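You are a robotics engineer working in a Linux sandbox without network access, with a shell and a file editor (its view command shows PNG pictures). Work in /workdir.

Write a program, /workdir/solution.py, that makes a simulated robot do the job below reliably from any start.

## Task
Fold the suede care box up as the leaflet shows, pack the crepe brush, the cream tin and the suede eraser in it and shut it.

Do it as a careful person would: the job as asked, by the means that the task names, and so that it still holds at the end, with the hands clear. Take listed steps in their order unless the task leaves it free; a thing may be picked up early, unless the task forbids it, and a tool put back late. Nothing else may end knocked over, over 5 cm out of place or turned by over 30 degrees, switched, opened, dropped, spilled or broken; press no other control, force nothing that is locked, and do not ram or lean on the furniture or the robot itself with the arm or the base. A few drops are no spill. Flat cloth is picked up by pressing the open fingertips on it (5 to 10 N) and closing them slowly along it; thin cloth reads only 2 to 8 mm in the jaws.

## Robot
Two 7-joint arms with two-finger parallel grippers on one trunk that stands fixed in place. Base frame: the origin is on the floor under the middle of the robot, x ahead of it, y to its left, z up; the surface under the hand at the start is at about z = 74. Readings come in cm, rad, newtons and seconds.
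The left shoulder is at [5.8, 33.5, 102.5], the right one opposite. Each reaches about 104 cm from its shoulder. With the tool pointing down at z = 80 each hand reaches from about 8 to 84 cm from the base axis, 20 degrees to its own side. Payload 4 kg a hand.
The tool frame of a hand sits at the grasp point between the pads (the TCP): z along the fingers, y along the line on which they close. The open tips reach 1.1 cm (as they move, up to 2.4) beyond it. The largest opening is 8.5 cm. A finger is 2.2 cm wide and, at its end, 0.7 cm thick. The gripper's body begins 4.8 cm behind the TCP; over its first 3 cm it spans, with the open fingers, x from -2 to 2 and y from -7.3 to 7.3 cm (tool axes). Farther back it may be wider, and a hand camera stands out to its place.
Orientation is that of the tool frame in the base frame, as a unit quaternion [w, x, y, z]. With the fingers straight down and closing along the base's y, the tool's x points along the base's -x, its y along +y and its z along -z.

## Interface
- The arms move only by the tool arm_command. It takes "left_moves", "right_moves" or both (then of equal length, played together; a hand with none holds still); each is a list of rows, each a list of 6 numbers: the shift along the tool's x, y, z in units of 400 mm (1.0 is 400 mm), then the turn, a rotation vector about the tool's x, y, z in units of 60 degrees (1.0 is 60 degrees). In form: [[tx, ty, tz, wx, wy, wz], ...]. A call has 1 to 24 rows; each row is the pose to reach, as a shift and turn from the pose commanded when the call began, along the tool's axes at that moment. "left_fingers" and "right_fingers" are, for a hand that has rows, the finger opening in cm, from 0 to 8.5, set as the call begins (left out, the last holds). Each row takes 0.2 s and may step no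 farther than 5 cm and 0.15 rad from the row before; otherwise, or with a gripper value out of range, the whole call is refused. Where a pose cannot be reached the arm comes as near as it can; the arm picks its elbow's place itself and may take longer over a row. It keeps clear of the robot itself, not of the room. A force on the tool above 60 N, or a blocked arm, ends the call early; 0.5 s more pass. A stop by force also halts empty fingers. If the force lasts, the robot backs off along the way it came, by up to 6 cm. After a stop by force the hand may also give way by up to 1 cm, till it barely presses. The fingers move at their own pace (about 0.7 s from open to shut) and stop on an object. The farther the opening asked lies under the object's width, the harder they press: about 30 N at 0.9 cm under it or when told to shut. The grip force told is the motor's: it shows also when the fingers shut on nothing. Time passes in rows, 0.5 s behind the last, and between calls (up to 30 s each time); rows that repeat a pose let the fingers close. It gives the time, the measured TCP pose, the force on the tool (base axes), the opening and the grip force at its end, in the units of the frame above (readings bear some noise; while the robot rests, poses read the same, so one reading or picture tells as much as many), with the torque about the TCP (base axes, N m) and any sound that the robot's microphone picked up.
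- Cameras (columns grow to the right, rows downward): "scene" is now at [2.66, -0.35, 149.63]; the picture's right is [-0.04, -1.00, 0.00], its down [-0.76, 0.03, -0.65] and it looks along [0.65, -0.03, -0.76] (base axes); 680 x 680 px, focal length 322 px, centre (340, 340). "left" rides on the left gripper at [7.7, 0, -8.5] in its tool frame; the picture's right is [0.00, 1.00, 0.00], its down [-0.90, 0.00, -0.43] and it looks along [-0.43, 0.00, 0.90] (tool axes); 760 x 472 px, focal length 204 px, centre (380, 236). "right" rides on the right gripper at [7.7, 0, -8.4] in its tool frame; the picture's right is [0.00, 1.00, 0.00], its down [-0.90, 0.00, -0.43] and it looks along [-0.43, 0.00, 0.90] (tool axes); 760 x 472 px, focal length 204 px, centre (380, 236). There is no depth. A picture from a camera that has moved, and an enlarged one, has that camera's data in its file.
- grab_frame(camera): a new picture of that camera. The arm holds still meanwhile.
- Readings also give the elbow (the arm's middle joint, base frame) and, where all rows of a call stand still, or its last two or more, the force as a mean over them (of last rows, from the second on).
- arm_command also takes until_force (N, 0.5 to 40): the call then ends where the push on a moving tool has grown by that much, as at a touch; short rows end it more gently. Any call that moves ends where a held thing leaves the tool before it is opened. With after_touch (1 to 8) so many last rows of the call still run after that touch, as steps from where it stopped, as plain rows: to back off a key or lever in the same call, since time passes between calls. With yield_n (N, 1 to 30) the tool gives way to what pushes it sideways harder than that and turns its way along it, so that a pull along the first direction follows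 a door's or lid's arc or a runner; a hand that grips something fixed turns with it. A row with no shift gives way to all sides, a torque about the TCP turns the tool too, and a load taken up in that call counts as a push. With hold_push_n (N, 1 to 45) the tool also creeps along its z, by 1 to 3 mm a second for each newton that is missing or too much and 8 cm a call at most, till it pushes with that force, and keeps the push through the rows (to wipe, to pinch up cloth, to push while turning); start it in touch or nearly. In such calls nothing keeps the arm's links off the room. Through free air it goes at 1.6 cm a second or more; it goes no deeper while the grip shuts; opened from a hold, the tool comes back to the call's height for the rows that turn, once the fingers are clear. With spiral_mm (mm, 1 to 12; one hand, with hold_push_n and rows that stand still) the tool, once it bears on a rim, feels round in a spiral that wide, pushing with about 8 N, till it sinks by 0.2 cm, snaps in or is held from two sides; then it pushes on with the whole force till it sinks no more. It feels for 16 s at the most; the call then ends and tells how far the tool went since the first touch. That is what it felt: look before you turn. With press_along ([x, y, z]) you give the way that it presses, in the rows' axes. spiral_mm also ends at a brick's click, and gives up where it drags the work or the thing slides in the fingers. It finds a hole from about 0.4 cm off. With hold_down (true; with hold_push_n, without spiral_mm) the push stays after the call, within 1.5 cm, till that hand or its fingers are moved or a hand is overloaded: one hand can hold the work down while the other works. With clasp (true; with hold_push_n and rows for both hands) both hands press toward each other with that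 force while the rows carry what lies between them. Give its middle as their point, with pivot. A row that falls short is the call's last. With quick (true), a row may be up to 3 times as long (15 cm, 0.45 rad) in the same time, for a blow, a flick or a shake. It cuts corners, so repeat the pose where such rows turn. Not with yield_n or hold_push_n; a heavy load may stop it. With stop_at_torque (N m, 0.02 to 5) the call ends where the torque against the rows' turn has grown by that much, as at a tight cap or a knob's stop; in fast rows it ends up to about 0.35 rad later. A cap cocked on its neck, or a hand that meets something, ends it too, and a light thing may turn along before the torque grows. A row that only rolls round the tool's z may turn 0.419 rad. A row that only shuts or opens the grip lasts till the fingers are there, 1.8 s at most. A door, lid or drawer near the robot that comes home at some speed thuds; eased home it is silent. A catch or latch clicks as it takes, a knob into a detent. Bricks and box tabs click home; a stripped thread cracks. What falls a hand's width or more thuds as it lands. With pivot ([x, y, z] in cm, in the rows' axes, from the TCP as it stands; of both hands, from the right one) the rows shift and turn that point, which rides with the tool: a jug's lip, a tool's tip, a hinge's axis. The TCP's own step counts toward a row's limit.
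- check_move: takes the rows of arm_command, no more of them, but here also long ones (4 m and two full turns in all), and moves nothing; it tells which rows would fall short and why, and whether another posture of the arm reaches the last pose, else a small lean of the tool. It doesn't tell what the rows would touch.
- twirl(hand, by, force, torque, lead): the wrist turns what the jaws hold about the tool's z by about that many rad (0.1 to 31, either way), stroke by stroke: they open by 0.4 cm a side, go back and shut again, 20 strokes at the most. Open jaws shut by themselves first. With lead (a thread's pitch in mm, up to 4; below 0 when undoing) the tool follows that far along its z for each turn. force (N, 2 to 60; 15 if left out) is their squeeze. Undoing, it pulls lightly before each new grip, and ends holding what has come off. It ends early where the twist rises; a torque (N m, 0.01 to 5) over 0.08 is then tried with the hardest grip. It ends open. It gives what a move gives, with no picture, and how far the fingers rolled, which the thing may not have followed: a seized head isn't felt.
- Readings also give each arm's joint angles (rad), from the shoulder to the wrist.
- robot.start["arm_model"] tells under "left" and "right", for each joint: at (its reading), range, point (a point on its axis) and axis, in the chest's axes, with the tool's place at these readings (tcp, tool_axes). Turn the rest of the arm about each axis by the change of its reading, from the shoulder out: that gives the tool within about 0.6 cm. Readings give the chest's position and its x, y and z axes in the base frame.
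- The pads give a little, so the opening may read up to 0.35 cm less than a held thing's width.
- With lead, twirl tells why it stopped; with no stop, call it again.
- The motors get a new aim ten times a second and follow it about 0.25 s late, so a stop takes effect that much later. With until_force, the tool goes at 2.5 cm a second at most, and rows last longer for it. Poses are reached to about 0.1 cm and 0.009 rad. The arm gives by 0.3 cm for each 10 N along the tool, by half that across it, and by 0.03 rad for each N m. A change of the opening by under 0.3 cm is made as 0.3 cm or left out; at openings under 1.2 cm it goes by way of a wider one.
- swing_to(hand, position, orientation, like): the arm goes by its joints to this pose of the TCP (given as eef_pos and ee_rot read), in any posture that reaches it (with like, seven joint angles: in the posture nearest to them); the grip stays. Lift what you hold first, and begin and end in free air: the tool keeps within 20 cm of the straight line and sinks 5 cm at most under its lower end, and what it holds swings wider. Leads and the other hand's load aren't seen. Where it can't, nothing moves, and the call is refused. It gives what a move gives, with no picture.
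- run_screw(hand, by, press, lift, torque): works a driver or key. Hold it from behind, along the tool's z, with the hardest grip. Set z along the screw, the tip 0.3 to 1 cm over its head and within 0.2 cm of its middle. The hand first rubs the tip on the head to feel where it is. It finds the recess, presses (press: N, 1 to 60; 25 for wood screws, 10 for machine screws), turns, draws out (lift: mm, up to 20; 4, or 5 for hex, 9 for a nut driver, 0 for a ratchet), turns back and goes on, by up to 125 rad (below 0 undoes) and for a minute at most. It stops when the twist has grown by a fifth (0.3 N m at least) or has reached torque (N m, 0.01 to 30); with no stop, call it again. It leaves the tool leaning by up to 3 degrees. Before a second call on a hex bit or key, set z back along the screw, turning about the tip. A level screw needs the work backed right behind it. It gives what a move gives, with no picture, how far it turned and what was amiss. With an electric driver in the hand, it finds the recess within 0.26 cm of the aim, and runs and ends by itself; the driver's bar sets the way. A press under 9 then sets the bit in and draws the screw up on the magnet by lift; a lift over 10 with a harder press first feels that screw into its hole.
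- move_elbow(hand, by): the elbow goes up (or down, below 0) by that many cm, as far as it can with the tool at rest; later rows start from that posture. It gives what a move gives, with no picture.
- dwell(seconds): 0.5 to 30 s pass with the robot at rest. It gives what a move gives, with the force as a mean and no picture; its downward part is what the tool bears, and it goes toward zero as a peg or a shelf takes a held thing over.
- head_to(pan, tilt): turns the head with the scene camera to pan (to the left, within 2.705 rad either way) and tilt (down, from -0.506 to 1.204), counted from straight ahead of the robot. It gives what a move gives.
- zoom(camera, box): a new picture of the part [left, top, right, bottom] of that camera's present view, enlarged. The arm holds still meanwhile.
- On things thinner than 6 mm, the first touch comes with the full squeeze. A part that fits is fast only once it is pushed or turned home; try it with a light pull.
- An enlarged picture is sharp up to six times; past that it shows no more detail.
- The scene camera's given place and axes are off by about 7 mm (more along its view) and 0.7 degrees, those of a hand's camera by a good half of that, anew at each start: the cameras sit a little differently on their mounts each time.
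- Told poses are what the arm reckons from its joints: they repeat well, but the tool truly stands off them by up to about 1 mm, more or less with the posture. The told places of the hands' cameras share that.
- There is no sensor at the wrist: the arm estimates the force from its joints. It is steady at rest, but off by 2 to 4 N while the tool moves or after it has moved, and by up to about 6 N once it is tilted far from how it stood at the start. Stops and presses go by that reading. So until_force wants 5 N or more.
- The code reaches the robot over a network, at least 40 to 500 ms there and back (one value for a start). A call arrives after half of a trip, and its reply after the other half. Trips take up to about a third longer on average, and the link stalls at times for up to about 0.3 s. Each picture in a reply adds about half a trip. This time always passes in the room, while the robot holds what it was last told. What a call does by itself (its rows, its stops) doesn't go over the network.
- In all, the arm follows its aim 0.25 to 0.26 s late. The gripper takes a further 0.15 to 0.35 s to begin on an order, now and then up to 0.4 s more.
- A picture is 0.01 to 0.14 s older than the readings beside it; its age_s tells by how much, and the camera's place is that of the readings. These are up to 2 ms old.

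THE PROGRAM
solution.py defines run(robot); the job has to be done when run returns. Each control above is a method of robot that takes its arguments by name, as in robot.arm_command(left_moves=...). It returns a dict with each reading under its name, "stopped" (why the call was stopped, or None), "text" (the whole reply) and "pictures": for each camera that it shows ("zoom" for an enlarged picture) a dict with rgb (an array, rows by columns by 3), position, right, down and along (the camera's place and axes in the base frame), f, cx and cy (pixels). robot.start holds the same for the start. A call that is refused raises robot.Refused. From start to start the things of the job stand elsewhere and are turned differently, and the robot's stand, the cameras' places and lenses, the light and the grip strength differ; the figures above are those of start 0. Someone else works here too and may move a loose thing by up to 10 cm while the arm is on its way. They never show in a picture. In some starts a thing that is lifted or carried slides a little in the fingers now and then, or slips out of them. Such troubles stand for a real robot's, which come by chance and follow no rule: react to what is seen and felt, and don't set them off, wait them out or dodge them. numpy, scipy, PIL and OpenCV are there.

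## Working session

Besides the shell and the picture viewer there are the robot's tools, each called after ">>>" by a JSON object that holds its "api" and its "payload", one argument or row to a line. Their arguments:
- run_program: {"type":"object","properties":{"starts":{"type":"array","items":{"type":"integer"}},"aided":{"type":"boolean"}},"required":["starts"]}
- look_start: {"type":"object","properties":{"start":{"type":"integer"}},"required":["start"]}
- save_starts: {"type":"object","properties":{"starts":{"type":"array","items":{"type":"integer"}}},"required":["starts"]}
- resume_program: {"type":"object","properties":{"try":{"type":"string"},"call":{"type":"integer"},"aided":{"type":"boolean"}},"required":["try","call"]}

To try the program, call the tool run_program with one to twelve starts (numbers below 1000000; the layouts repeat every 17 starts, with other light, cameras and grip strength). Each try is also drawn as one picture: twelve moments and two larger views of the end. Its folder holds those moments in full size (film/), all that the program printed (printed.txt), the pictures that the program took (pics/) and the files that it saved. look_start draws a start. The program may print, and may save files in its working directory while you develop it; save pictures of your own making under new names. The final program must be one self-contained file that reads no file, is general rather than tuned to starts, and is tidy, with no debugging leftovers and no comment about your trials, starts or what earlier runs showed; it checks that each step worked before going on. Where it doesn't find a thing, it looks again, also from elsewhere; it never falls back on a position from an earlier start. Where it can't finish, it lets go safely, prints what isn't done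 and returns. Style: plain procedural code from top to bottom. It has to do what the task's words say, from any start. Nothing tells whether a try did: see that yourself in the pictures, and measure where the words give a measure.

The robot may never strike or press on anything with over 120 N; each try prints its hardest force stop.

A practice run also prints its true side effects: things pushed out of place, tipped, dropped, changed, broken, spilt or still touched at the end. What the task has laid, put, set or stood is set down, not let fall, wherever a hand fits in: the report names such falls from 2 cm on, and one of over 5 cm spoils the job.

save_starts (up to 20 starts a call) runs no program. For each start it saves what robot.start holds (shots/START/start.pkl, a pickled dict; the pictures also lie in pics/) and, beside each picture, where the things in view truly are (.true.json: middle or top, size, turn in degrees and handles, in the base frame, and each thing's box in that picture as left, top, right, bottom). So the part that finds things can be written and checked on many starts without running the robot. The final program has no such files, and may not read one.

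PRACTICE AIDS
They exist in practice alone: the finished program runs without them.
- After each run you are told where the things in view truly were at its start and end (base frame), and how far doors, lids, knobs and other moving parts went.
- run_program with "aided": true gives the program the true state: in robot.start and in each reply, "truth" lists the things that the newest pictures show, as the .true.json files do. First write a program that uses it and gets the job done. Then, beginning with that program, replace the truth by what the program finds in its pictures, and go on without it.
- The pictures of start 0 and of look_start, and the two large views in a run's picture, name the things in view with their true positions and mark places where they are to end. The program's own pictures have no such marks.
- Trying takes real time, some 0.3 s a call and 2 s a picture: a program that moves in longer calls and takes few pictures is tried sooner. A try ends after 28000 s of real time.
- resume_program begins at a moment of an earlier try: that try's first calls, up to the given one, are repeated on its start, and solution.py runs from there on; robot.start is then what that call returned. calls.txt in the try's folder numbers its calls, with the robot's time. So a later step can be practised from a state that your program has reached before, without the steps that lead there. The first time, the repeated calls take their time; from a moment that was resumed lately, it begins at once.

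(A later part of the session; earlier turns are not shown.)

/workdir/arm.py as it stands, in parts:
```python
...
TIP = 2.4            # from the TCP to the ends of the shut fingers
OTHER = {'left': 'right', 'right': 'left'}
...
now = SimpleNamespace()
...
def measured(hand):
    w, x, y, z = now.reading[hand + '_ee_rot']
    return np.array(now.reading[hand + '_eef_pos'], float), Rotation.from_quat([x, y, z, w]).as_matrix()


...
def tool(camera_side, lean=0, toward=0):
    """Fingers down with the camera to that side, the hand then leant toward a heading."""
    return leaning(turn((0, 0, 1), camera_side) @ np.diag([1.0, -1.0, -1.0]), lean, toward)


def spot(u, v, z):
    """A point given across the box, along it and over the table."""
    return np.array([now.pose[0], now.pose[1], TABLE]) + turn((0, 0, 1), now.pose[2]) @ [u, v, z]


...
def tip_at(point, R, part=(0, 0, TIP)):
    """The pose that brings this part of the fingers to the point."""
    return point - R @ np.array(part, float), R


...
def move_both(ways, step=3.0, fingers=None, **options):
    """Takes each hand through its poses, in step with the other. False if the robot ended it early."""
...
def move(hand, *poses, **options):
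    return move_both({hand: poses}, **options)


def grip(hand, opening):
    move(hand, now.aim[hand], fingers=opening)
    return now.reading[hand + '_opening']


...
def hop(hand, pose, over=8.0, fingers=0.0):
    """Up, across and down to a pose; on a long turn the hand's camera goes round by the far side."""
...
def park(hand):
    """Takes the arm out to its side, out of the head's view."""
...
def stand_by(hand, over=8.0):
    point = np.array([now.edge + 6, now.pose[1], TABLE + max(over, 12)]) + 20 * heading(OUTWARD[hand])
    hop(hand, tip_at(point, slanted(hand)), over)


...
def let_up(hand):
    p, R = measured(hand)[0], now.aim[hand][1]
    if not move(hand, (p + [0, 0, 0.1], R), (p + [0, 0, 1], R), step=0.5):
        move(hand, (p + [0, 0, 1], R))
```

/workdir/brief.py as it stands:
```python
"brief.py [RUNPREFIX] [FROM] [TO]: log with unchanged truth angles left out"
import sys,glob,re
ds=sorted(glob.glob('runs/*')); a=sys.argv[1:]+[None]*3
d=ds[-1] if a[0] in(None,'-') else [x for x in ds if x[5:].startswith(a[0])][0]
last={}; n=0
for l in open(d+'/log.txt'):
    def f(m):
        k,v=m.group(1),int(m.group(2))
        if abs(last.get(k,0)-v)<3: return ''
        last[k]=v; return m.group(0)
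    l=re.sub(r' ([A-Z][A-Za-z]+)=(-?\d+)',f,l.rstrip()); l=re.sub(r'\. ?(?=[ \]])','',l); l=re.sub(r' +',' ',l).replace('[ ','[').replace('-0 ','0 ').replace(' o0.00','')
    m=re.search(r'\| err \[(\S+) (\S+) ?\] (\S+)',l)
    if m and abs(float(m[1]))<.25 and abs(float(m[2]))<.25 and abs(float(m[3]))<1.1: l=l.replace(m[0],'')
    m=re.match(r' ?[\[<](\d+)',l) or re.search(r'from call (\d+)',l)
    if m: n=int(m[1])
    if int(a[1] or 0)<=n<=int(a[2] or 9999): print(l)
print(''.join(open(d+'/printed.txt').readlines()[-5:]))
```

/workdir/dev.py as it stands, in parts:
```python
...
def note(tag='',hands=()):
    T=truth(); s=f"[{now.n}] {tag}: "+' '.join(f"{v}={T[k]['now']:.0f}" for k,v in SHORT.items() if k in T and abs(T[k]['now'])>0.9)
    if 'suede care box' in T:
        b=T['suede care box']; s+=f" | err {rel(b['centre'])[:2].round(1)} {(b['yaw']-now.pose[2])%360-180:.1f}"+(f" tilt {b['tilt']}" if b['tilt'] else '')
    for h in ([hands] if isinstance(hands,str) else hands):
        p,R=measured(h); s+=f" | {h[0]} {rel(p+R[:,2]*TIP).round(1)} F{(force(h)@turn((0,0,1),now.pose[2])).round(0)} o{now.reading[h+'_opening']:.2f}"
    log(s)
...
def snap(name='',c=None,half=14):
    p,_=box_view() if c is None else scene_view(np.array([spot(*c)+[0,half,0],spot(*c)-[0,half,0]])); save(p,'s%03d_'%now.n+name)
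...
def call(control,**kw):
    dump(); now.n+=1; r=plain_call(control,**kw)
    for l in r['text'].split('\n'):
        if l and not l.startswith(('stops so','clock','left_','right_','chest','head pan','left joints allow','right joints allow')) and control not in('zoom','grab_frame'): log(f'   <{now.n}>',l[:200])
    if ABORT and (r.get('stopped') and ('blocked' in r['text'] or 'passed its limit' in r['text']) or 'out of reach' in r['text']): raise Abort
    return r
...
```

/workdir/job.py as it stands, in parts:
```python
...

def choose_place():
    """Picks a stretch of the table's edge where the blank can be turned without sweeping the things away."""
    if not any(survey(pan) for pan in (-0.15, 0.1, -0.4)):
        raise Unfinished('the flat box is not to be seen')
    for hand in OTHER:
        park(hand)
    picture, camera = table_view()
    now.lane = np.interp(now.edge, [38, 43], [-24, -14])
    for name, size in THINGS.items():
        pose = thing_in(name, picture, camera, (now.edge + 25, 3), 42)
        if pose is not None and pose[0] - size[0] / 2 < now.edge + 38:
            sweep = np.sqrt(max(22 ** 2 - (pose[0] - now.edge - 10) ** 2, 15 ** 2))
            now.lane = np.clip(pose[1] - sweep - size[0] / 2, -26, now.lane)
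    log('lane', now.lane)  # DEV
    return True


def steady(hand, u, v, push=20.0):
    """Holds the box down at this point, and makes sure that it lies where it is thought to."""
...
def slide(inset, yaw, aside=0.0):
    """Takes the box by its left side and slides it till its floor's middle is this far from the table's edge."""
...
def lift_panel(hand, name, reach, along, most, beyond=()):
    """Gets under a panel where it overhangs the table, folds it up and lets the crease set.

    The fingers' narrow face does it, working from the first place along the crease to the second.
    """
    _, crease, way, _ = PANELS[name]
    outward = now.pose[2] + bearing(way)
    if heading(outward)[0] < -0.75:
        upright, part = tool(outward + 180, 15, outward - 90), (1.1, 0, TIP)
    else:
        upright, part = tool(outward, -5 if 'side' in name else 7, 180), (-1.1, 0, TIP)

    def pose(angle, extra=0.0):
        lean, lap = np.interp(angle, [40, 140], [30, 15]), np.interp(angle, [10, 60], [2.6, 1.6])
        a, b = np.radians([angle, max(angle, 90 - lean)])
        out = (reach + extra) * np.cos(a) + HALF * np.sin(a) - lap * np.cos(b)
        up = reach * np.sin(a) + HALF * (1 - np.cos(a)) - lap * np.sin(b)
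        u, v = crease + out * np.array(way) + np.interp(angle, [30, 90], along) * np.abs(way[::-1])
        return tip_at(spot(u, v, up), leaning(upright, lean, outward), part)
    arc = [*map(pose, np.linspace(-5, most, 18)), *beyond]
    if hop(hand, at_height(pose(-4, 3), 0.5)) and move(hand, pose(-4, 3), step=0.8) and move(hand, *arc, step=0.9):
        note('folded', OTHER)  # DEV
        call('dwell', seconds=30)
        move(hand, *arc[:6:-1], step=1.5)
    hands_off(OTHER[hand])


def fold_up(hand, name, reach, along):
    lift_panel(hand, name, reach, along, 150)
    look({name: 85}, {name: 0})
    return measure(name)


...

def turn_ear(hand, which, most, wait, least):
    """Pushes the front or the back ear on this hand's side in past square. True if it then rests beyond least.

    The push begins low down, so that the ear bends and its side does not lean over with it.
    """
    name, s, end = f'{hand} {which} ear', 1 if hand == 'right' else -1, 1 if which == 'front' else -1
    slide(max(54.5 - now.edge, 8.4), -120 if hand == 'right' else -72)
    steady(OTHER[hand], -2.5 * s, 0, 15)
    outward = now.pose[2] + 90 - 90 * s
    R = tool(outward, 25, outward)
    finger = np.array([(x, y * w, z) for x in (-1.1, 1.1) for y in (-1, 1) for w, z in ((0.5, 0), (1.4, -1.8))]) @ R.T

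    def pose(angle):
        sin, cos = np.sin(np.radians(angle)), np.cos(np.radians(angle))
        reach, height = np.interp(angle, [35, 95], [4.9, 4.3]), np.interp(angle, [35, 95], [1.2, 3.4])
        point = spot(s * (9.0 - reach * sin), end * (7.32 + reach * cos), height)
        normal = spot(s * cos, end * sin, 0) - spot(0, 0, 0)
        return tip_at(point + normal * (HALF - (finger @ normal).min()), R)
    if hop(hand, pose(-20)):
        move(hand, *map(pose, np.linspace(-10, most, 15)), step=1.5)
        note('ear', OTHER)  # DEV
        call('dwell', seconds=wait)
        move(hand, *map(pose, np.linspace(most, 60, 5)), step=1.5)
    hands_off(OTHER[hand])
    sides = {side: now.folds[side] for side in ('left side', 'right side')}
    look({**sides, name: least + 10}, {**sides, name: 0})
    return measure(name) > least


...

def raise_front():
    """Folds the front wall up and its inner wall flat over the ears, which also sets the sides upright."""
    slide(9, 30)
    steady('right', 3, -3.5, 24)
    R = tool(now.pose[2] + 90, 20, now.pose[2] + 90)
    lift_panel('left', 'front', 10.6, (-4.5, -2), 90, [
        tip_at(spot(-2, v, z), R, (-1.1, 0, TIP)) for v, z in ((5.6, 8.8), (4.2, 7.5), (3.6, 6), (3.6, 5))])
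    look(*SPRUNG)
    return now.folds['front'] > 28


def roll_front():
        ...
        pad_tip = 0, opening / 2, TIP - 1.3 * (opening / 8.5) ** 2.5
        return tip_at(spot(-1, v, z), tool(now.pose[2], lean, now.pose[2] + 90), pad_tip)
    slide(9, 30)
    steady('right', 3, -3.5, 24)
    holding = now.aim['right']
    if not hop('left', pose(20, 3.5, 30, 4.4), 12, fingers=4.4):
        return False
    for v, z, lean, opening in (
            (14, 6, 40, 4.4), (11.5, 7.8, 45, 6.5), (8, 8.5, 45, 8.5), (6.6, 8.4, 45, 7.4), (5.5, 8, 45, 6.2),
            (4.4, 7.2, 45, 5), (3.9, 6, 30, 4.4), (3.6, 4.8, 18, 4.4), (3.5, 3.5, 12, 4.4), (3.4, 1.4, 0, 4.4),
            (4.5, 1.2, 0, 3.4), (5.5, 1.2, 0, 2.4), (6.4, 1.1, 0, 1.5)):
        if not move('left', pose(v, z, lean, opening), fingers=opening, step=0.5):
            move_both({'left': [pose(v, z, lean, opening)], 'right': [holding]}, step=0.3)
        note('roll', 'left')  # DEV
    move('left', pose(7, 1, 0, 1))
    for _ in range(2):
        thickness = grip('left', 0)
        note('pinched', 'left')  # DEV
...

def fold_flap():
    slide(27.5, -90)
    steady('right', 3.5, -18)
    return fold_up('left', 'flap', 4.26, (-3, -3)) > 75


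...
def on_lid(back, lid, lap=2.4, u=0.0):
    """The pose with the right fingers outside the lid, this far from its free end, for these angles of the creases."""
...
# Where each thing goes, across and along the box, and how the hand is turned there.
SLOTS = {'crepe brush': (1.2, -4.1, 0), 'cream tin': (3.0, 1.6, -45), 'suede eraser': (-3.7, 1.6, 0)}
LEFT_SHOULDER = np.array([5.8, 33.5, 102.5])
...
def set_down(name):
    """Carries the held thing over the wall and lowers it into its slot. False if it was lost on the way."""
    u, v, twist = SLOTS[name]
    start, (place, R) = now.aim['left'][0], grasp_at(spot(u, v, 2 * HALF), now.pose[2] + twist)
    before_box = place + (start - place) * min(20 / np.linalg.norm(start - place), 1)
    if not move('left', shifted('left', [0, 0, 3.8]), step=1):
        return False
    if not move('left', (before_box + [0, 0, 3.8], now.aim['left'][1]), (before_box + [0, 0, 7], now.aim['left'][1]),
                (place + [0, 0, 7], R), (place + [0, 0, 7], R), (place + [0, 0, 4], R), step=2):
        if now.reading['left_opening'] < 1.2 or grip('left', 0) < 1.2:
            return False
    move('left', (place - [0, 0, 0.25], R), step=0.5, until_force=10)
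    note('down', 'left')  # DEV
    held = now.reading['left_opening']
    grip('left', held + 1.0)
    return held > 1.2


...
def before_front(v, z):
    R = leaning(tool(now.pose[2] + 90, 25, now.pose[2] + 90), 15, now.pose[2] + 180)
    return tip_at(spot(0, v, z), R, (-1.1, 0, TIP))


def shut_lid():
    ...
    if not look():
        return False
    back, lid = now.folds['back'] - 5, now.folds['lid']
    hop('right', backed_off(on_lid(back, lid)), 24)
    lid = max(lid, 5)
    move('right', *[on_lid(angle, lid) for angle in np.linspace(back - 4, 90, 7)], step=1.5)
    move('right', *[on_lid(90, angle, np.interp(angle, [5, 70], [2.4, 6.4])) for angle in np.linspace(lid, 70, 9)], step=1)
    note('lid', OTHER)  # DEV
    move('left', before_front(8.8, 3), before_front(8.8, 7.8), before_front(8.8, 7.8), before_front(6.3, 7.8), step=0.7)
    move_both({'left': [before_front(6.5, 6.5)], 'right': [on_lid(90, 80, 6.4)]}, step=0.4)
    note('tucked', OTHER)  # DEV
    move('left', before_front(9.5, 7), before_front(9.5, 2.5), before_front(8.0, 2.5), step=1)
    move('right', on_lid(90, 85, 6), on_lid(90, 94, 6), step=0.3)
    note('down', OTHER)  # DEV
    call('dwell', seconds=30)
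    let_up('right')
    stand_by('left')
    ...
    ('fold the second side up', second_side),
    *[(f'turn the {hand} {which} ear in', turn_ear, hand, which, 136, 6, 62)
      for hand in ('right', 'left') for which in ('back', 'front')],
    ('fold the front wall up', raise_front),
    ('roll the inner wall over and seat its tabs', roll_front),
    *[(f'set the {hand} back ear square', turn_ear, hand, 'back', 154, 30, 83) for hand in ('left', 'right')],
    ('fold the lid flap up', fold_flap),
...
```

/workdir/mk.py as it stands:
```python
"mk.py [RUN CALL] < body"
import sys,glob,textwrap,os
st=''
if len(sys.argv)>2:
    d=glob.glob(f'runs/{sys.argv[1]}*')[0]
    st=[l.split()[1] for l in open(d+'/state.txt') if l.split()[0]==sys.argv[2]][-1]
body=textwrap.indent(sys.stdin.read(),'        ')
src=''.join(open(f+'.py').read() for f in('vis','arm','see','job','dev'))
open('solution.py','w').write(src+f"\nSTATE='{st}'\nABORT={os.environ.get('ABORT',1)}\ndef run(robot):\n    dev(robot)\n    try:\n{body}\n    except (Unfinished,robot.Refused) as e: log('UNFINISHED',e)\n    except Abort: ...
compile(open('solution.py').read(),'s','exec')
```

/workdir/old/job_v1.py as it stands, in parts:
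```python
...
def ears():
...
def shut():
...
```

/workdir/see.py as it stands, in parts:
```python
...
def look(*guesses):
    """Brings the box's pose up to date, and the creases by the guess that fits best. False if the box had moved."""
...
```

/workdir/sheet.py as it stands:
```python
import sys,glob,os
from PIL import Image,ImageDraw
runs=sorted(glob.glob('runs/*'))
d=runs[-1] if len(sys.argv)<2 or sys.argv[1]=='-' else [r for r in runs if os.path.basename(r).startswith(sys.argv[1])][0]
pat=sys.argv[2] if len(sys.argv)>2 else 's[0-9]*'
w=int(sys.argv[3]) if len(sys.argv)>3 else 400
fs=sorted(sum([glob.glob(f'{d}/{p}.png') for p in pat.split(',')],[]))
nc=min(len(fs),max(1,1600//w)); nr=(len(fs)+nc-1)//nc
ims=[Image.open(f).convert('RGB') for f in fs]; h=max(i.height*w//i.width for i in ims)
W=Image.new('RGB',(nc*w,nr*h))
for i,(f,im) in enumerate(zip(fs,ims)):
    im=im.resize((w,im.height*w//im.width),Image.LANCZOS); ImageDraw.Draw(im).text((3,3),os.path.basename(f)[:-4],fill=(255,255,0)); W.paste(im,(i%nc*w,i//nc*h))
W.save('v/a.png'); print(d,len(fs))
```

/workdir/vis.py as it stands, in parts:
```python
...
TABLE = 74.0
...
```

>>> {"api": "resume_program", "payload": {
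  "try": "043_start3",
  "call": 144,
  "aided": true
}}

```text
start 3: the program ran to its end; ended at 1156 s after 265 calls; force stops 1, the hardest at 64 N; side effects: care box lid is still touched; picture: runs/045_start3/film.png
truly, at the start (base frame, cm): suede care box middle [63.2, -21.4, 74.1], turned 168.0 degrees; crepe brush middle [49.4, 13.2, 75.3], turned -159.0 degrees; suede care box inside top [63.2, -21.5, 74.3], turned 168.0 degrees; cream tin middle [62.3, 4.0, 75.1], turned 90.0 degrees; suede eraser middle [51.6, 1.5, 74.9], turned -59.0 degrees; suede care box lid middle [59.1, -40.8, 74.1], turned to 0.0 degrees (shut 90.0, open 0.0); suede care box right lid wing middle [49.1, -39.0, 74.1], turned to 0.0 degrees (shut 90.0, open 0.0); suede care box back wall middle [61.1, -31.4, 74.1], turned to -0.0 degrees (shut 90.0, open 0.0); suede care box right back ear middle [50.2, -29.0, 74.1], turned to 0.0 degrees (shut 90.0, open 0.0); suede care box lid flap middle [57.1, -49.9, 74.1], turned to 0.0 degrees (shut 90.0, open 0.0); suede care box left lid wing middle [68.9, -43.3, 74.1], turned to 0.0 degrees (shut 90.0, open 0.0); suede care box left back ear middle [72.1, -33.7, 74.1], turned to 0.0 degrees (shut 90.0, open 0.0); suede care box right side middle [52.3, -19.0, 74.1], turned to -0.0 degrees (shut 90.0, open 0.0); suede care box left side middle [74.2, -23.7, 74.1], turned to -0.0 degrees (shut 90.0, open 0.0); suede care box front wall middle [65.4, -11.4, 74.1], turned to -0.0 degrees (shut 90.0, open 0.0); suede care box right front ear middle [54.4, -9.0, 74.1], turned to -0.0 degrees (shut 90.0, open 0.0)
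truly, at the end (base frame, cm): suede care box middle [52.4, -19.3, 74.1], turned 154.0 degrees; crepe brush middle [51.9, -23.5, 75.6], turned 154.0 degrees; suede care box inside top [52.3, -19.4, 74.3], turned 154.0 degrees; cream tin middle [55.9, -19.2, 75.4], turned 46.0 degrees; suede eraser middle [49.5, -16.3, 75.2], turned -26.0 degrees; suede care box lid flap middle [55.1, -13.6, 81.4], turned to 87.8 degrees (shut 90.0, open 0.0); suede care box lid middle [51.9, -20.3, 81.3], turned to 77.2 degrees (shut 90.0, open 0.0); suede care box wall top middle [55.6, -12.7, 79.2], turned to 94.9 degrees (shut 90.0, open 0.0); suede care box inner wall middle [55.4, -13.0, 76.7], turned to 84.2 degrees (shut 90.0, open 0.0); suede care box front wall middle [55.7, -12.4, 76.7], turned to 89.5 degrees (shut 90.0, open 0.0); suede care box left lid wing middle [59.7, -23.1, 79.6], turned to 88.8 degrees (shut 90.0, open 0.0); suede care box right lid wing middle [44.8, -16.0, 79.6], turned to 88.4 degrees (shut 90.0, open 0.0); suede care box left side middle [60.2, -23.0, 76.7], turned to 89.7 degrees (shut 90.0, open 0.0); suede care box right side middle [44.6, -15.6, 76.7], turned to 90.4 degrees (shut 90.0, open 0.0); suede care box back wall middle [49.0, -26.4, 76.7], turned to 85.9 degrees (shut 90.0, open 0.0); suede care box right back ear middle [44.0, -23.4, 76.7], turned to 89.5 degrees (shut 90.0, open 0.0)
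truly, parts that move: suede care box lid turns from 90 (shut) to 0 (open) degrees: 0 at the start, -0.7 to 92.1 on the way, 77.2 at the end; suede care box right lid wing turns from 90 (shut) to 0 (open) degrees: 0 at the start, 0 to 147.6 on the way, 88.4 at the end; suede care box back wall turns from 90 (shut) to 0 (open) degrees: -0 at the start, -0.3 to 90.5 on the way, 85.9 at the end; suede care box right back ear turns from 90 (shut) to 0 (open) degrees: 0 at the start, -14.7 to 154.1 on the way, 89.5 at the end; suede care box lid flap turns from 90 (shut) to 0 (open) degrees: 0 at the start, 0 to 146.2 on the way, 87.8 at the end; suede care box left lid wing turns from 90 (shut) to 0 (open) degrees: 0 at the start, 0 to 148.6 on the way, 88.8 at the end; suede care box left back ear turns from 90 (shut) to 0 (open) degrees: 0 at the start, -22 to 157.6 on the way, 89.5 at the end; suede care box right side turns from 90 (shut) to 0 (open) degrees: -0 at the start, -0 to 141.6 on the way, 90.4 at the end
```

```bash
cd /workdir && python3 brief.py
```

```text
## 7 fold the front wall up (from call 144)
[155] look 1.00 d[0.5 -0.4 -1.7] : SL=83 FEL=77 FER=76 BEL=76 
[159] look 1.00 d[0 0 0.1] : SR=80 BER=74 
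[163] folded: SL=79 FEL=127 FER=120 FW=95 WT=64 IW=5  | l [-2.1 4.9 6.1] F[0 16 25] | r [3.6 -2.8 0.8] F[-1 1 22]
[169] look 1.00 d[0.1 -0.1 0.1] front=54 top=36 inner=9: FEL=80 FER=80 FW=54 WT=41 IW=2 
## 8 roll the inner wall over and seat its tabs (from call 169)
[173] look 1.00 d[0 0 0.1] : 
[177] roll:  | l [-1 15.6 4.2] F[1 1 1] o4.49
[178] roll:  | l [-1.1 13.4 4.8] F[0 -1 -1] o6.55
[179] roll: FEL=84 FER=84 FW=70 WT=46  | l [-1.1 10.1 4.3] F[2 1 -0] o8.52
[180] roll: FW=77 WT=49  | l [-1.1 8.7 4.9] F[2 0 0] o7.44
[181] roll: FEL=90 FER=89 FW=83 WT=53  | l [-1.1 7.4 5.1] F[3 2 0] o6.24
[182] roll: FEL=100 FER=100 FW=89 WT=58 IW=6  | l [-1 6 5] F[2 1 2] o5.09
[183] roll: SL=84 SR=84 FEL=104 FER=103 FW=92 WT=66 IW=13  | l [-1.1 5.9 4.7] F[2 4 3] o4.44
[184] roll: WT=63 IW=29  | l [-1.1 5.5 4.4] F[1 3 10] o4.61
[185] roll: FEL=100 FER=100 WT=50 IW=58  | l [-1.1 5.5 3.8] F[1 4 15] o4.87
 <186> stopped in row 2 (left hand): the held thing left the tool; the commanded pose is now the measured one
[187] roll: SL=88 SR=89 FEL=91 FER=91 FW=89 WT=82 IW=50  | l [-1.1 5.6 1.2] F[0 2 3] o4.51
[188] roll: WT=88 IW=69  | l [-1 6.5 0.9] F[0 5 -1] o2.71
[189] roll: WT=92  | l [-1 6.6 1.2] F[3 -1 1] o2.47
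[190] roll: WT=85 IW=80  | l [-1 6.9 1.1] F[2 -4 0] o2.09
[192] pinched: WT=71 IW=109  | l [-1 7.4 1.2] F[1 -2 3] o0.91
[194] pinched: WT=74 IW=106  | l [-0.9 7.4 1.2] F[1 0 -2] o0.91
[195] open: 
 <199> heard: click, click
[200] seat: WT=82 IW=97  | l [0 6.7 5.3] F[2 2 17]
[205] look 1.00 d[0.1 0 -0.2] front=91 top=82 inner=98 ls=89 rs=91 lfe=90 rfe=90: 
## 9 set the left back ear square (from call 205)
[216] look 1.00 d[0.1 0.1 -0.4] : 
[220] look 1.00 d[0 -0.1 -0.1] : 
[222] ear: BEL=154  | l [-5 -4.5 3.4] F[2 1 -1] | r [1.5 0.4 0.8] F[0 -2 14]
[228] look 1.00 d[0 0.1 0] ls=90 rs=91 lbe=93: BEL=92 
 left back ear 88 (0.31/0.015)
## 10 set the right back ear square (from call 228)
[238] look 1.00 d[-0.1 0 0.1] : 
[243] look 0.98 d[0 -0.1 -0.2] : 
[245] ear: BER=158  | l [-1.7 0.6 0.8] F[-3 -2 12] | r [5 -4.5 3.4] F[0 -2 1]
[251] look 1.00 d[0.1 0 0.5] ls=91 rs=89 rbe=93: BER=94 
 right back ear 89 (0.31/0.017)
## 11 fold the lid flap up (from call 251)
[261] look 1.00 d[0 0.1 0.4] : 
[265] look 1.00 d[0 0 0.1] : 
[268] folded: Flap=145  | l [-3 -26 1.5] F[-2 -2 0] | r [2.5 -18 0.8] F[1 -1 18]
[274] look 1.00 d[0 0 -0.3] flap=86: Flap=87 
 flap 86 (0.35/0.014)
## 12 fold the left wing up (from call 274)
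[284] look 1.00 d[0 0.1 0.2] : 
[290] look 1.00 d[0 0 0.1] : 
[293] folded: WL=148  | l [-7.1 -21 1.5] F[-5 0 1] | r [1.1 -18.5 0.8] F[0 0 17]
[299] look 1.00 d[0 -0.1 -0.4] lw=84: WL=88 
 left wing 88 (0.41/0.013)
## 13 fold the right wing up (from call 299)
[304] look 0.91 d[0 0 -0] : 
[307] folded: WR=148 | err [-0.2 0.1] 1.1 | l [-1 -18.5 0.8] F[0 1 15] | r [7.1 -21.1 1.4] F[5 -2 2]
[313] look 1.00 d[0.1 0.2 0.6] rw=91: WR=89 
 right wing 90 (0.40/0.013)
## 14 fold the back wall up (from call 313)
[323] look 0.99 d[0 0.1 0.1] : 
[328] look 0.93 d[0.1 -0.1 -0.1] : 
[331] back: BW=90 Lid=10  | r [0 -6.7 16.5] F[-1 0 -1]
[338] look 1.00 d[0 0 -0.1] back=42 lid=3: 
## 15 pack the crepe brush (from call 338)
[341] look 1.00 d[0 0 -0] : BW=44 
[342] crepe brush 1.83 [49.3 13 21] rel[-16.5 29.6] err [-0.1 -0.2] 0 z75.3 tilt0
[346] crepe brush 2.00 [48.9 13.8 21] rel[-17.2 30.1] err [-0.5 0.6] 0 z75.3 tilt0
[349] held:  | l [-16.1 30 0.5] F[-1 -2 -0] o3.41
[353] down:  | l [1.9 -3.9 0.8] F[-1 2 4] o3.41
[357] look 1.00 d[0 0 0] : 
[358] crepe brush 1.53 [51.6 -25.2 156] rel[1.8 -4.1] err [0.3 -0.3] 1 z75.6 tilt0
## 16 pack the cream tin (from call 358)
[359] look 1.00 d[0 0 0] : 
[360] cream tin 1.94 [62.2 3.8 123] rel[-0.8 26.7] err [-0.1 -0.2] 33 z75.1 tilt0
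[364] cream tin 1.87 [62.4 4.8 117] rel[-1.1 27.7] err [0.1 0.8] 27 z75.1 tilt0
[367] held:  | l [-0.3 26.8 0.8] F[-1 0 -1] o5.09
 <370> stopped in row 9 (left hand): the force on the tool changed by as much as was asked; the commanded pose now lies on the row's line, as far along as the tool got
[370] down:  | l [3.6 1.3 1.7] F[0 1 0] o5.09
[374] look 1.00 d[0 0 -0.1] : 
[375] cream tin 1.80 [55.6 -20.8 54] rel[3.6 1.7] err [0.3 -0.2] 7 z75.4 tilt0
## 17 pack the suede eraser (from call 375)
[376] look 1.00 d[0 0 -0] : 
[377] suede eraser 1.70 [51.5 1.3 120] rel[-9.6 19.9] err [-0.1 -0.2] -1 z74.9 tilt0
[381] suede eraser 1.56 [52.1 2 120] rel[-9.3 20.8] err [0.5 0.5] -1 z74.9 tilt0
[384] held:  | l [-9.3 19.6 0.6] F[1 1 -1] o2.59
[387] down:  | l [-3.3 1.5 0.9] F[1 1 2] o2.64
[391] look 1.00 d[0 0 -0] : 
[392] suede eraser 1.58 [49.4 -18.1 153] rel[-3.2 1.5] err [0.6 -0.3] -2 z75.2 tilt0
## 18 shut the lid (from call 392)
[396] look 0.99 d[0 0 -0] : 
[399] lid: BW=90 Lid=69  | l [0.1 8.9 1.9] F[2 3 -1] | r [0 -1.3 8.1] F[-2 0 1]
[401] tucked: Lid=78 Flap=106  | l [0.1 7.5 5.9] F[2 4 -3] | r [0 -0.9 6.9] F[-1 -2 4]
[403] down: Lid=92 Flap=88  | l [0.1 8.9 1.9] F[2 2 -2] | r [0 -0.3 5.1] F[-2 -1 7]
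[406] free: BER=90 BW=87 Lid=88 
 <408> stopped in row 3 (right hand): the force on the tool passed its limit at 64 N (the readings are from after the stop); the commanded pose is now the measured one
[409] abort: WT=95 IW=84 Lid=77 | err [0 1.7] 0.2 | l [-15.4 14.8 11.9] F[3 3 -1] | r [0.1 4.6 9] F[-1 -3 5]
```

```bash
cd /workdir && grep -hE "free|pressed|down" runs/03[4-6]*/log.txt | cut -c1-200 | tail; sed -i 's/{T\[k\]\[.now.\]:.0f}/{T[k]["now"]:.0f}/' dev.py; cat > /tmp/b.py <<'E'
move('left', before_front(9.5,3), before_front(9.5,8), before_front(4.5,7),step=1.5)
for z in (5.5,5.0,4.6,4.3,4.0):
    move('left', before_front(4.5,z),step=0.4); note(f'z{z}',OTHER)
let_up('right'); stand_by('right',14); note('right off',OTHER)
snap('a',(0,0,3),12)
for z in (4.6,5.0,5.5,6,7,8):
    move('left', before_front(4.5,z),step=0.3); note(f'z{z}','left')
call('dwell',seconds=30); note('30s','left')
snap('a',(0,0,3),12)
stand_by('left'); call('dwell',seconds=30); note('60s')
snap('a',(0,0,3),12)
E
python3 mk.py 045 403 < /tmp/b.py
```

```text
[260] down: SL=90 SR=89 BEL=90 BER=90 FW=90 WT=81 IW=98 BW=90 Lid=91 Flap=89 WL=88 WR=88 | err [-0.1  0.7] -0.9 | r [-0.  -0.2  5.2] F[ 2. -1.  4.] o0.00
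[262] free: SL=90 SR=89 BEL=89 BER=89 FW=90 WT=81 IW=98 BW=87 Lid=88 Flap=91 WL=88 WR=88 | err [-0.1  0.7] -0.9
[263] free: SL=90 SR=89 BEL=89 BER=89 FW=90 WT=81 IW=98 BW=87 Lid=88 Flap=91 WL=88 WR=88 | err [-0.1  0.7] -0.9
[266] pressed: SL=90 SR=90 FEL=90 BER=90 FW=90 WT=81 IW=98 BW=88 Lid=95 Flap=85 WL=88 WR=88 | err [-0.1  0.6] -0.9 | r [-0.1  4.6  4.9] F[-1. -1. 10.] o0.00
[269] free: SL=90 FEL=90 BEL=90 BER=90 FW=90 WT=81 IW=98 BW=88 Lid=95 Flap=85 WL=88 WR=88 | err [-0.2  0.6] -0.9
```

>>> {"api": "resume_program", "payload": {
  "try": "045_start3",
  "call": 403,
  "aided": true
}}

```text
start 3: the program ran to its end; ended at 1202 s after 20 calls; force stops 0; side effects: none; picture: runs/046_start3/film.png
truly, at the start (base frame, cm): suede care box middle [63.2, -21.4, 74.1], turned 168.0 degrees; crepe brush middle [49.4, 13.2, 75.3], turned -159.0 degrees; suede care box inside top [63.2, -21.5, 74.3], turned 168.0 degrees; cream tin middle [62.3, 4.0, 75.1], turned 90.0 degrees; suede eraser middle [51.6, 1.5, 74.9], turned -59.0 degrees; suede care box lid middle [59.1, -40.8, 74.1], turned to 0.0 degrees (shut 90.0, open 0.0); suede care box right lid wing middle [49.1, -39.0, 74.1], turned to 0.0 degrees (shut 90.0, open 0.0); suede care box back wall middle [61.1, -31.4, 74.1], turned to -0.0 degrees (shut 90.0, open 0.0); suede care box right back ear middle [50.2, -29.0, 74.1], turned to 0.0 degrees (shut 90.0, open 0.0); suede care box lid flap middle [57.1, -49.9, 74.1], turned to 0.0 degrees (shut 90.0, open 0.0); suede care box left lid wing middle [68.9, -43.3, 74.1], turned to 0.0 degrees (shut 90.0, open 0.0); suede care box left back ear middle [72.1, -33.7, 74.1], turned to 0.0 degrees (shut 90.0, open 0.0); suede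 care box right side middle [52.3, -19.0, 74.1], turned to -0.0 degrees (shut 90.0, open 0.0); suede care box left side middle [74.2, -23.7, 74.1], turned to -0.0 degrees (shut 90.0, open 0.0); suede care box front wall middle [65.4, -11.4, 74.1], turned to -0.0 degrees (shut 90.0, open 0.0); suede care box right front ear middle [54.4, -9.0, 74.1], turned to -0.0 degrees (shut 90.0, open 0.0)
truly, at the end (base frame, cm): suede care box middle [51.8, -20.7, 74.1], turned 155.0 degrees; cream tin middle [55.5, -20.4, 75.4], turned 48.0 degrees; suede eraser middle [49.0, -17.7, 75.2], turned -25.0 degrees; suede care box right front ear middle [49.7, -11.7, 76.7], turned to 89.6 degrees (shut 90.0, open 0.0); suede care box back wall middle [48.5, -27.8, 76.7], turned to 87.4 degrees (shut 90.0, open 0.0); suede care box wall top middle [54.9, -14.1, 79.3], turned to 83.0 degrees (shut 90.0, open 0.0); suede care box left back ear middle [54.0, -29.8, 76.7], turned to 89.5 degrees (shut 90.0, open 0.0); suede care box right side middle [44.0, -17.1, 76.7], turned to 90.4 degrees (shut 90.0, open 0.0); suede care box right lid wing middle [44.2, -17.6, 77.5], turned to 88.2 degrees (shut 90.0, open 0.0); suede care box front wall middle [55.0, -13.8, 76.7], turned to 89.5 degrees (shut 90.0, open 0.0); suede care box lid flap middle [54.6, -14.8, 77.5], turned to 88.3 degrees (shut 90.0, open 0.0); suede care box inner wall middle [54.7, -14.4, 76.8], turned to 96.2 degrees (shut 90.0, open 0.0); suede care box right back ear middle [43.5, -24.9, 76.7], turned to 89.6 degrees (shut 90.0, open 0.0); suede care box lid middle [51.5, -21.4, 79.4], turned to 91.2 degrees (shut 90.0, open 0.0); suede care box left front ear middle [60.1, -16.5, 76.7], turned to 89.6 degrees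 (shut 90.0, open 0.0); suede care box left lid wing middle [59.1, -24.5, 77.5], turned to 88.8 degrees (shut 90.0, open 0.0)
truly, parts that move: suede care box lid turns from 90 (shut) to 0 (open) degrees: 0 at the start, -0.1 to 95 on the way, 91.2 at the end; suede care box right lid wing turns from 90 (shut) to 0 (open) degrees: 0 at the start, 0 to 147.6 on the way, 88.2 at the end; suede care box back wall turns from 90 (shut) to 0 (open) degrees: -0 at the start, -0.3 to 90.6 on the way, 87.4 at the end; suede care box right back ear turns from 90 (shut) to 0 (open) degrees: 0 at the start, 0 to 154.1 on the way, 89.6 at the end; suede care box lid flap turns from 90 (shut) to 0 (open) degrees: 0 at the start, 0 to 146.2 on the way, 88.3 at the end; suede care box left lid wing turns from 90 (shut) to 0 (open) degrees: 0 at the start, 0 to 148.6 on the way, 88.8 at the end; suede care box left back ear turns from 90 (shut) to 0 (open) degrees: 0 at the start, 0 to 157.6 on the way, 89.5 at the end; suede care box right side turns from 90 (shut) to 0 (open) degrees: -0 at the start, -0 to 90.4 on the way, 90.4 at the end
```

```bash
cd /workdir && sed -E 's/SL=.*FER=[0-9]+ //; s/FW=.*IW=[0-9]+ //; s/o0.00//g' runs/046*/log.txt; python3 sheet.py - 's[0-9]*' 400
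```

```text
[405] z5.5: SR=90 FEL=90 FER=90 BW=90 Lid=92 Flap=88 WL=88 WR=89 | err [0.1 0.1] 0.2 | l [0.1 5.4 5.2] F[-1.  1.  6.]  | r [ 0.2 -0.4  5.1] F[-3. -1.  8.] 
[406] z5.0: SR=90 FEL=90 FER=90 BW=90 Lid=92 Flap=88 WL=88 WR=89 | err [0.1 0.1] 0.2 | l [0.1 5.4 5.1] F[-3.  2. 11.]  | r [ 0.2 -0.4  5.1] F[-2. -1.  7.] 
[407] z4.6: SR=90 FEL=90 FER=90 BW=90 Lid=93 Flap=88 WL=88 WR=89 | err [0.1 0.1] 0.2 | l [0.  5.4 5.1] F[-5.  3. 17.]  | r [ 0.2 -0.5  5.1] F[-2. -2.  7.] 
[408] z4.3: SR=90 FEL=90 FER=90 BW=89 Lid=93 Flap=87 WL=88 WR=89 | err [0.1 0.1] 0.2 | l [0.1 5.3 5.1] F[-8.  4. 20.]  | r [ 0.2 -0.5  5.1] F[-2. -2.  7.] 
[409] z4.0: SR=90 FEL=90 FER=90 BW=89 Lid=94 Flap=87 WL=88 WR=89 | err [0.1 0.1] 0.2 | l [0.1 5.3 5.1] F[-8.  4. 23.]  | r [ 0.2 -0.5  5.1] F[-2. -3.  7.] 
[411] right off: Lid=95 Flap=85 WL=88 WR=89 | err [0.1 0.1] 0.2 | l [0.1 5.2 5.1] F[-7.  2. 21.]  | r [  1.7 -21.4  14. ] F[-2.  0.  0.] 
[413] z4.6: Lid=95 Flap=85 WL=88 WR=89 | err [0.1 0.1] 0.2 | l [0.1 5.2 5.1] F[-4.  0. 14.] 
[414] z5.0: Lid=94 Flap=86 WL=88 WR=89 | err [0.1 0.1] 0.2 | l [0.1 5.2 5.1] F[-1.  1.  9.] 
[415] z5.5: Lid=93 Flap=87 WL=88 WR=89 | err [0.1 0.1] 0.2 | l [0.1 5.3 5.2] F[1. 1. 3.] 
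[416] z6: Lid=93 Flap=87 WL=88 WR=89 | err [0.1 0.1] 0.2 | l [0.  5.5 5.5] F[1. 2. 0.] 
[417] z7: Lid=91 Flap=88 WL=88 WR=89 | err [0.1 0.1] 0.2 | l [0.  5.5 6.5] F[ 2.  2. -2.] 
[418] z8: Lid=91 Flap=88 WL=88 WR=89 | err [0.1 0.1] 0.2 | l [0.1 5.5 7.5] F[ 3.  2. -1.] 
[419] 30s: Lid=91 Flap=88 WL=88 WR=89 | err [0.1 0.1] 0.2 | l [0.1 5.5 7.4] F[ 3.  2. -1.] 
[422] 60s: SL=90 FEL=90 BEL=90 BER=90 BW=87 Lid=91 Flap=88 WL=88 | err [0.1 0.1] 0.2
runs/046_start3 3
```

View /workdir/v/a.png

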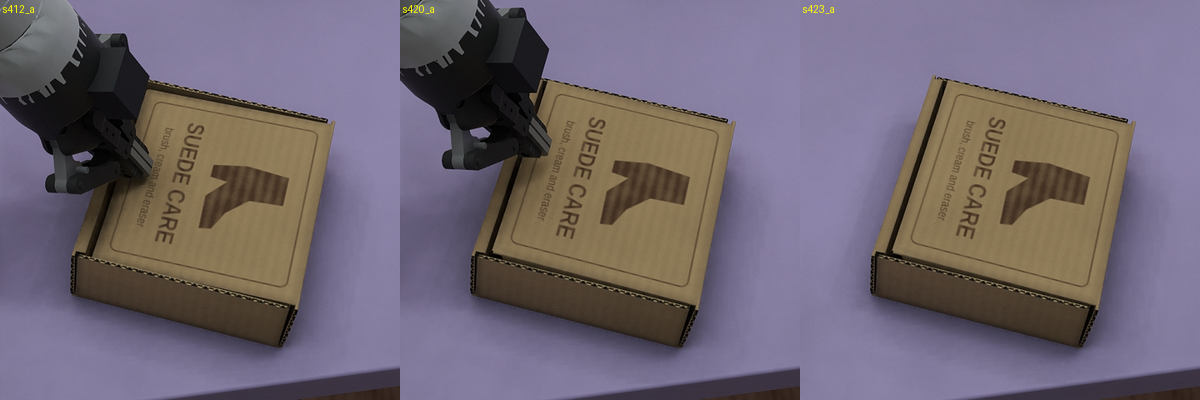

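```bash
cd /workdir && python3 - <<'E'
s=open('job.py').read()
s=s.replace('''def raise_front():''','''def square_sides():
    """Holds the box with its front over the table's edge and pushes both sides upright, which lowers their ears."""
    slide(9, 30)
    steady('right', 3, -3.5, 24)
    R = tool(now.pose[2], 25, now.pose[2] + 90)
    for s in (1, -1):
        clear, pushed = (tip_at(spot(s * u, 3.5, 3.6), R, (-1.1 * s, 0, TIP)) for u in (11.6, 8.35))
        if hop('left', clear, 11):
            move('left', *[pushed] * 8, clear, step=0.6)
    note('squared')  # DEV


def raise_front():''')
s=s.replace('''over the ears, which also sets the sides upright."""
    slide(9, 30)
    steady('right', 3, -3.5, 24)
''','''over the ears."""
    square_sides()
''')
s=s.replace('''    slide(9, 30)
    steady('right', 3, -3.5, 24)
    holding =''','''    square_sides()
    holding =''')
s=s.replace("(14, 6, 40, 4.4), (11.5, 7.8, 45, 6.5), (8, 8.5, 45, 8.5), (6.6, 8.4, 45, 7.4), (5.5, 8, 45, 6.2),\n            (4.4, 7.2, 45, 5), (3.9, 6, 30, 4.4),","(14, 5.5, 40, 4.4), (7, 7.6, 45, 6.5), (5.5, 7.5, 45, 5.8), (4.4, 7, 45, 5),\n            (3.9, 6, 30, 4.4),")
s=s.replace("def fold_up(hand, name, reach, along):\n    lift_panel(hand, name, reach, along, 150)\n    look({name: 85}, {name: 0})","def fold_up(hand, name, reach, along, most=151):\n    lift_panel(hand, name, reach, along, most)\n    look({name: KEPT * most}, {name: 0})")
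s=s.replace("\n\n\ndef choose_place","\nKEPT = 0.57          # the share of a fold that stays when the card springs back\n\n\ndef choose_place")
s=s.replace("""def fold_flap():
""","""def fold_flap():
    \"\"\"The flap is left springy: its push on the front wall is what keeps the lid shut.\"\"\"
""")
s=s.replace("4.26, (-3, -3)) > 75","4.26, (-3, -3), 121) > 58")
s=s.replace("def turn_ear(hand, which, most, wait, least):","def turn_ear(hand, which, most, least):").replace("seconds=wait","seconds=10").replace("name: least + 10","name: KEPT * most")
s=s.replace("""turn_ear, hand, which, 136, 6, 62)
      for hand in ('right', 'left') for which in ('back', 'front')],""","""turn_ear, hand, which, most, 65)
      for hand in ('right', 'left') for which, most in (('back', 140), ('front', 148))],""")
s=s.replace("'back', 154, 30, 83)","'back', 154, 82)")
s=s.replace("""        note('folded', OTHER)  # DEV
        call('dwell', seconds=30)""","""        note('folded', OTHER)  # DEV
        call('dwell', seconds=20)""")
s=s.replace("'cream tin': (3.0, 1.6, -45), 'suede eraser': (-3.7, 1.6, 0)","'cream tin': (3.5, 2.2, 28), 'suede eraser': (-3.7, 1.3, 0)")
s=s.replace("grip('left', held + 1.0)","grip('left', held + 0.9)")
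a=s.index("    move('left', before_front(8.8, 3)"); b=s.index("    for hand in OTHER:\n        park(hand)\n    look({'back': 88")
s=s[:a]+'''    move('left', before_front(10.6, 3), before_front(10.6, 7.8), before_front(10.6, 7.8), before_front(6.3, 7.8), step=0.7)
    note('pushed', OTHER)  # DEV
    move_both({'left': [before_front(6.5, 6.5)], 'right': [on_lid(90, 80, 6.4)]}, step=0.4)
    note('tucked', OTHER)  # DEV
    move('left', before_front(9.5, 7), before_front(9.5, 2.5), before_front(8.0, 2.5), step=1)
    move('right', on_lid(90, 85, 6), on_lid(90, 92, 6), step=0.3, until_force=12)
    note('down', OTHER)  # DEV
    if measured('right')[0][2] < TABLE + 5.9 + TIP:
        move('left', before_front(9.5, 3), before_front(9.5, 8), before_front(4.5, 7.5), step=1.5)
        move('left', before_front(4.5, 5), step=0.4)
        call('dwell', seconds=30)
        note('pressed', OTHER)  # DEV
    let_up('right')
    let_up('left')
'''+s[b:]
open('job.py','w').write(s)
E
echo 'steps()' | python3 mk.py
```

```text
(no output)
```

>>> {"api": "run_program", "payload": {
  "starts": [7],
  "aided": true
}}

```text
start 7: the program ran to its end; ended at 1107 s after 410 calls; force stops 0; side effects: none; picture: runs/047_start7/film.png
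truly, at the start (base frame, cm): suede care box middle [64.2, -6.2, 74.1], turned 165.0 degrees; crepe brush middle [90.8, 24.3, 75.3], turned 52.0 degrees; suede care box inside top [64.1, -6.4, 74.3], turned 165.0 degrees; cream tin middle [77.8, 16.7, 75.1], turned 68.0 degrees; suede eraser middle [67.9, 20.6, 74.9], turned 151.0 degrees; suede care box right lid wing middle [49.0, -23.1, 74.1], turned to 0.0 degrees (shut 90.0, open 0.0); suede care box right back ear middle [50.7, -13.1, 74.1], turned to 0.0 degrees (shut 90.0, open 0.0); suede care box lid middle [58.9, -25.5, 74.1], turned to -0.0 degrees (shut 90.0, open 0.0); suede care box back wall middle [61.5, -16.1, 74.1], turned to -0.0 degrees (shut 90.0, open 0.0); suede care box right side middle [53.3, -3.3, 74.1], turned to -0.0 degrees (shut 90.0, open 0.0); suede care box right front ear middle [56.0, 6.6, 74.1], turned to -0.0 degrees (shut 90.0, open 0.0); suede care box lid flap middle [56.5, -34.4, 74.1], turned to 0.0 degrees (shut 90.0, open 0.0); suede care box left lid wing middle [68.6, -28.4, 74.1], turned to 0.0 degrees (shut 90.0, open 0.0); suede care box left back ear middle [72.3, -19.0, 74.1], turned to 0.0 degrees (shut 90.0, open 0.0); suede care box inner wall middle [68.4, 9.2, 74.1], turned to -0.0 degrees (shut 90.0, open 0.0); suede care box wall top middle [67.6, 6.4, 74.1], turned to -0.0 degrees (shut 90.0, open 0.0)
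truly, at the end (base frame, cm): suede care box middle [61.6, -10.8, 74.1], turned 155.0 degrees; crepe brush middle [61.4, -15.5, 75.6], turned -23.0 degrees; cream tin middle [66.1, -10.2, 75.4], turned 85.0 degrees; suede eraser middle [59.4, -8.2, 75.2], turned 155.0 degrees; pincushion middle [64.0, -71.0, 75.5], turned -90.0 degrees
truly, parts that move: suede care box right lid wing turns from 90 (shut) to 0 (open) degrees: 0 at the start, 0 to 148 on the way, 88.6 at the end; suede care box right back ear turns from 90 (shut) to 0 (open) degrees: 0 at the start, -7 to 151.9 on the way, 89.7 at the end; suede care box lid turns from 90 (shut) to 0 (open) degrees: -0 at the start, -1.5 to 93.7 on the way, 93.7 at the end; suede care box back wall turns from 90 (shut) to 0 (open) degrees: -0 at the start, -1.3 to 90.5 on the way, 87.6 at the end; suede care box right side turns from 90 (shut) to 0 (open) degrees: -0 at the start, -0 to 138 on the way, 90.6 at the end; suede care box right front ear turns from 90 (shut) to 0 (open) degrees: -0 at the start, -7 to 138.7 on the way, 89.6 at the end; suede care box lid flap turns from 90 (shut) to 0 (open) degrees: 0 at the start, 0 to 117.8 on the way, 86.1 at the end; suede care box left lid wing turns from 90 (shut) to 0 (open) degrees: 0 at the start, 0 to 146.8 on the way, 88 at the end
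```

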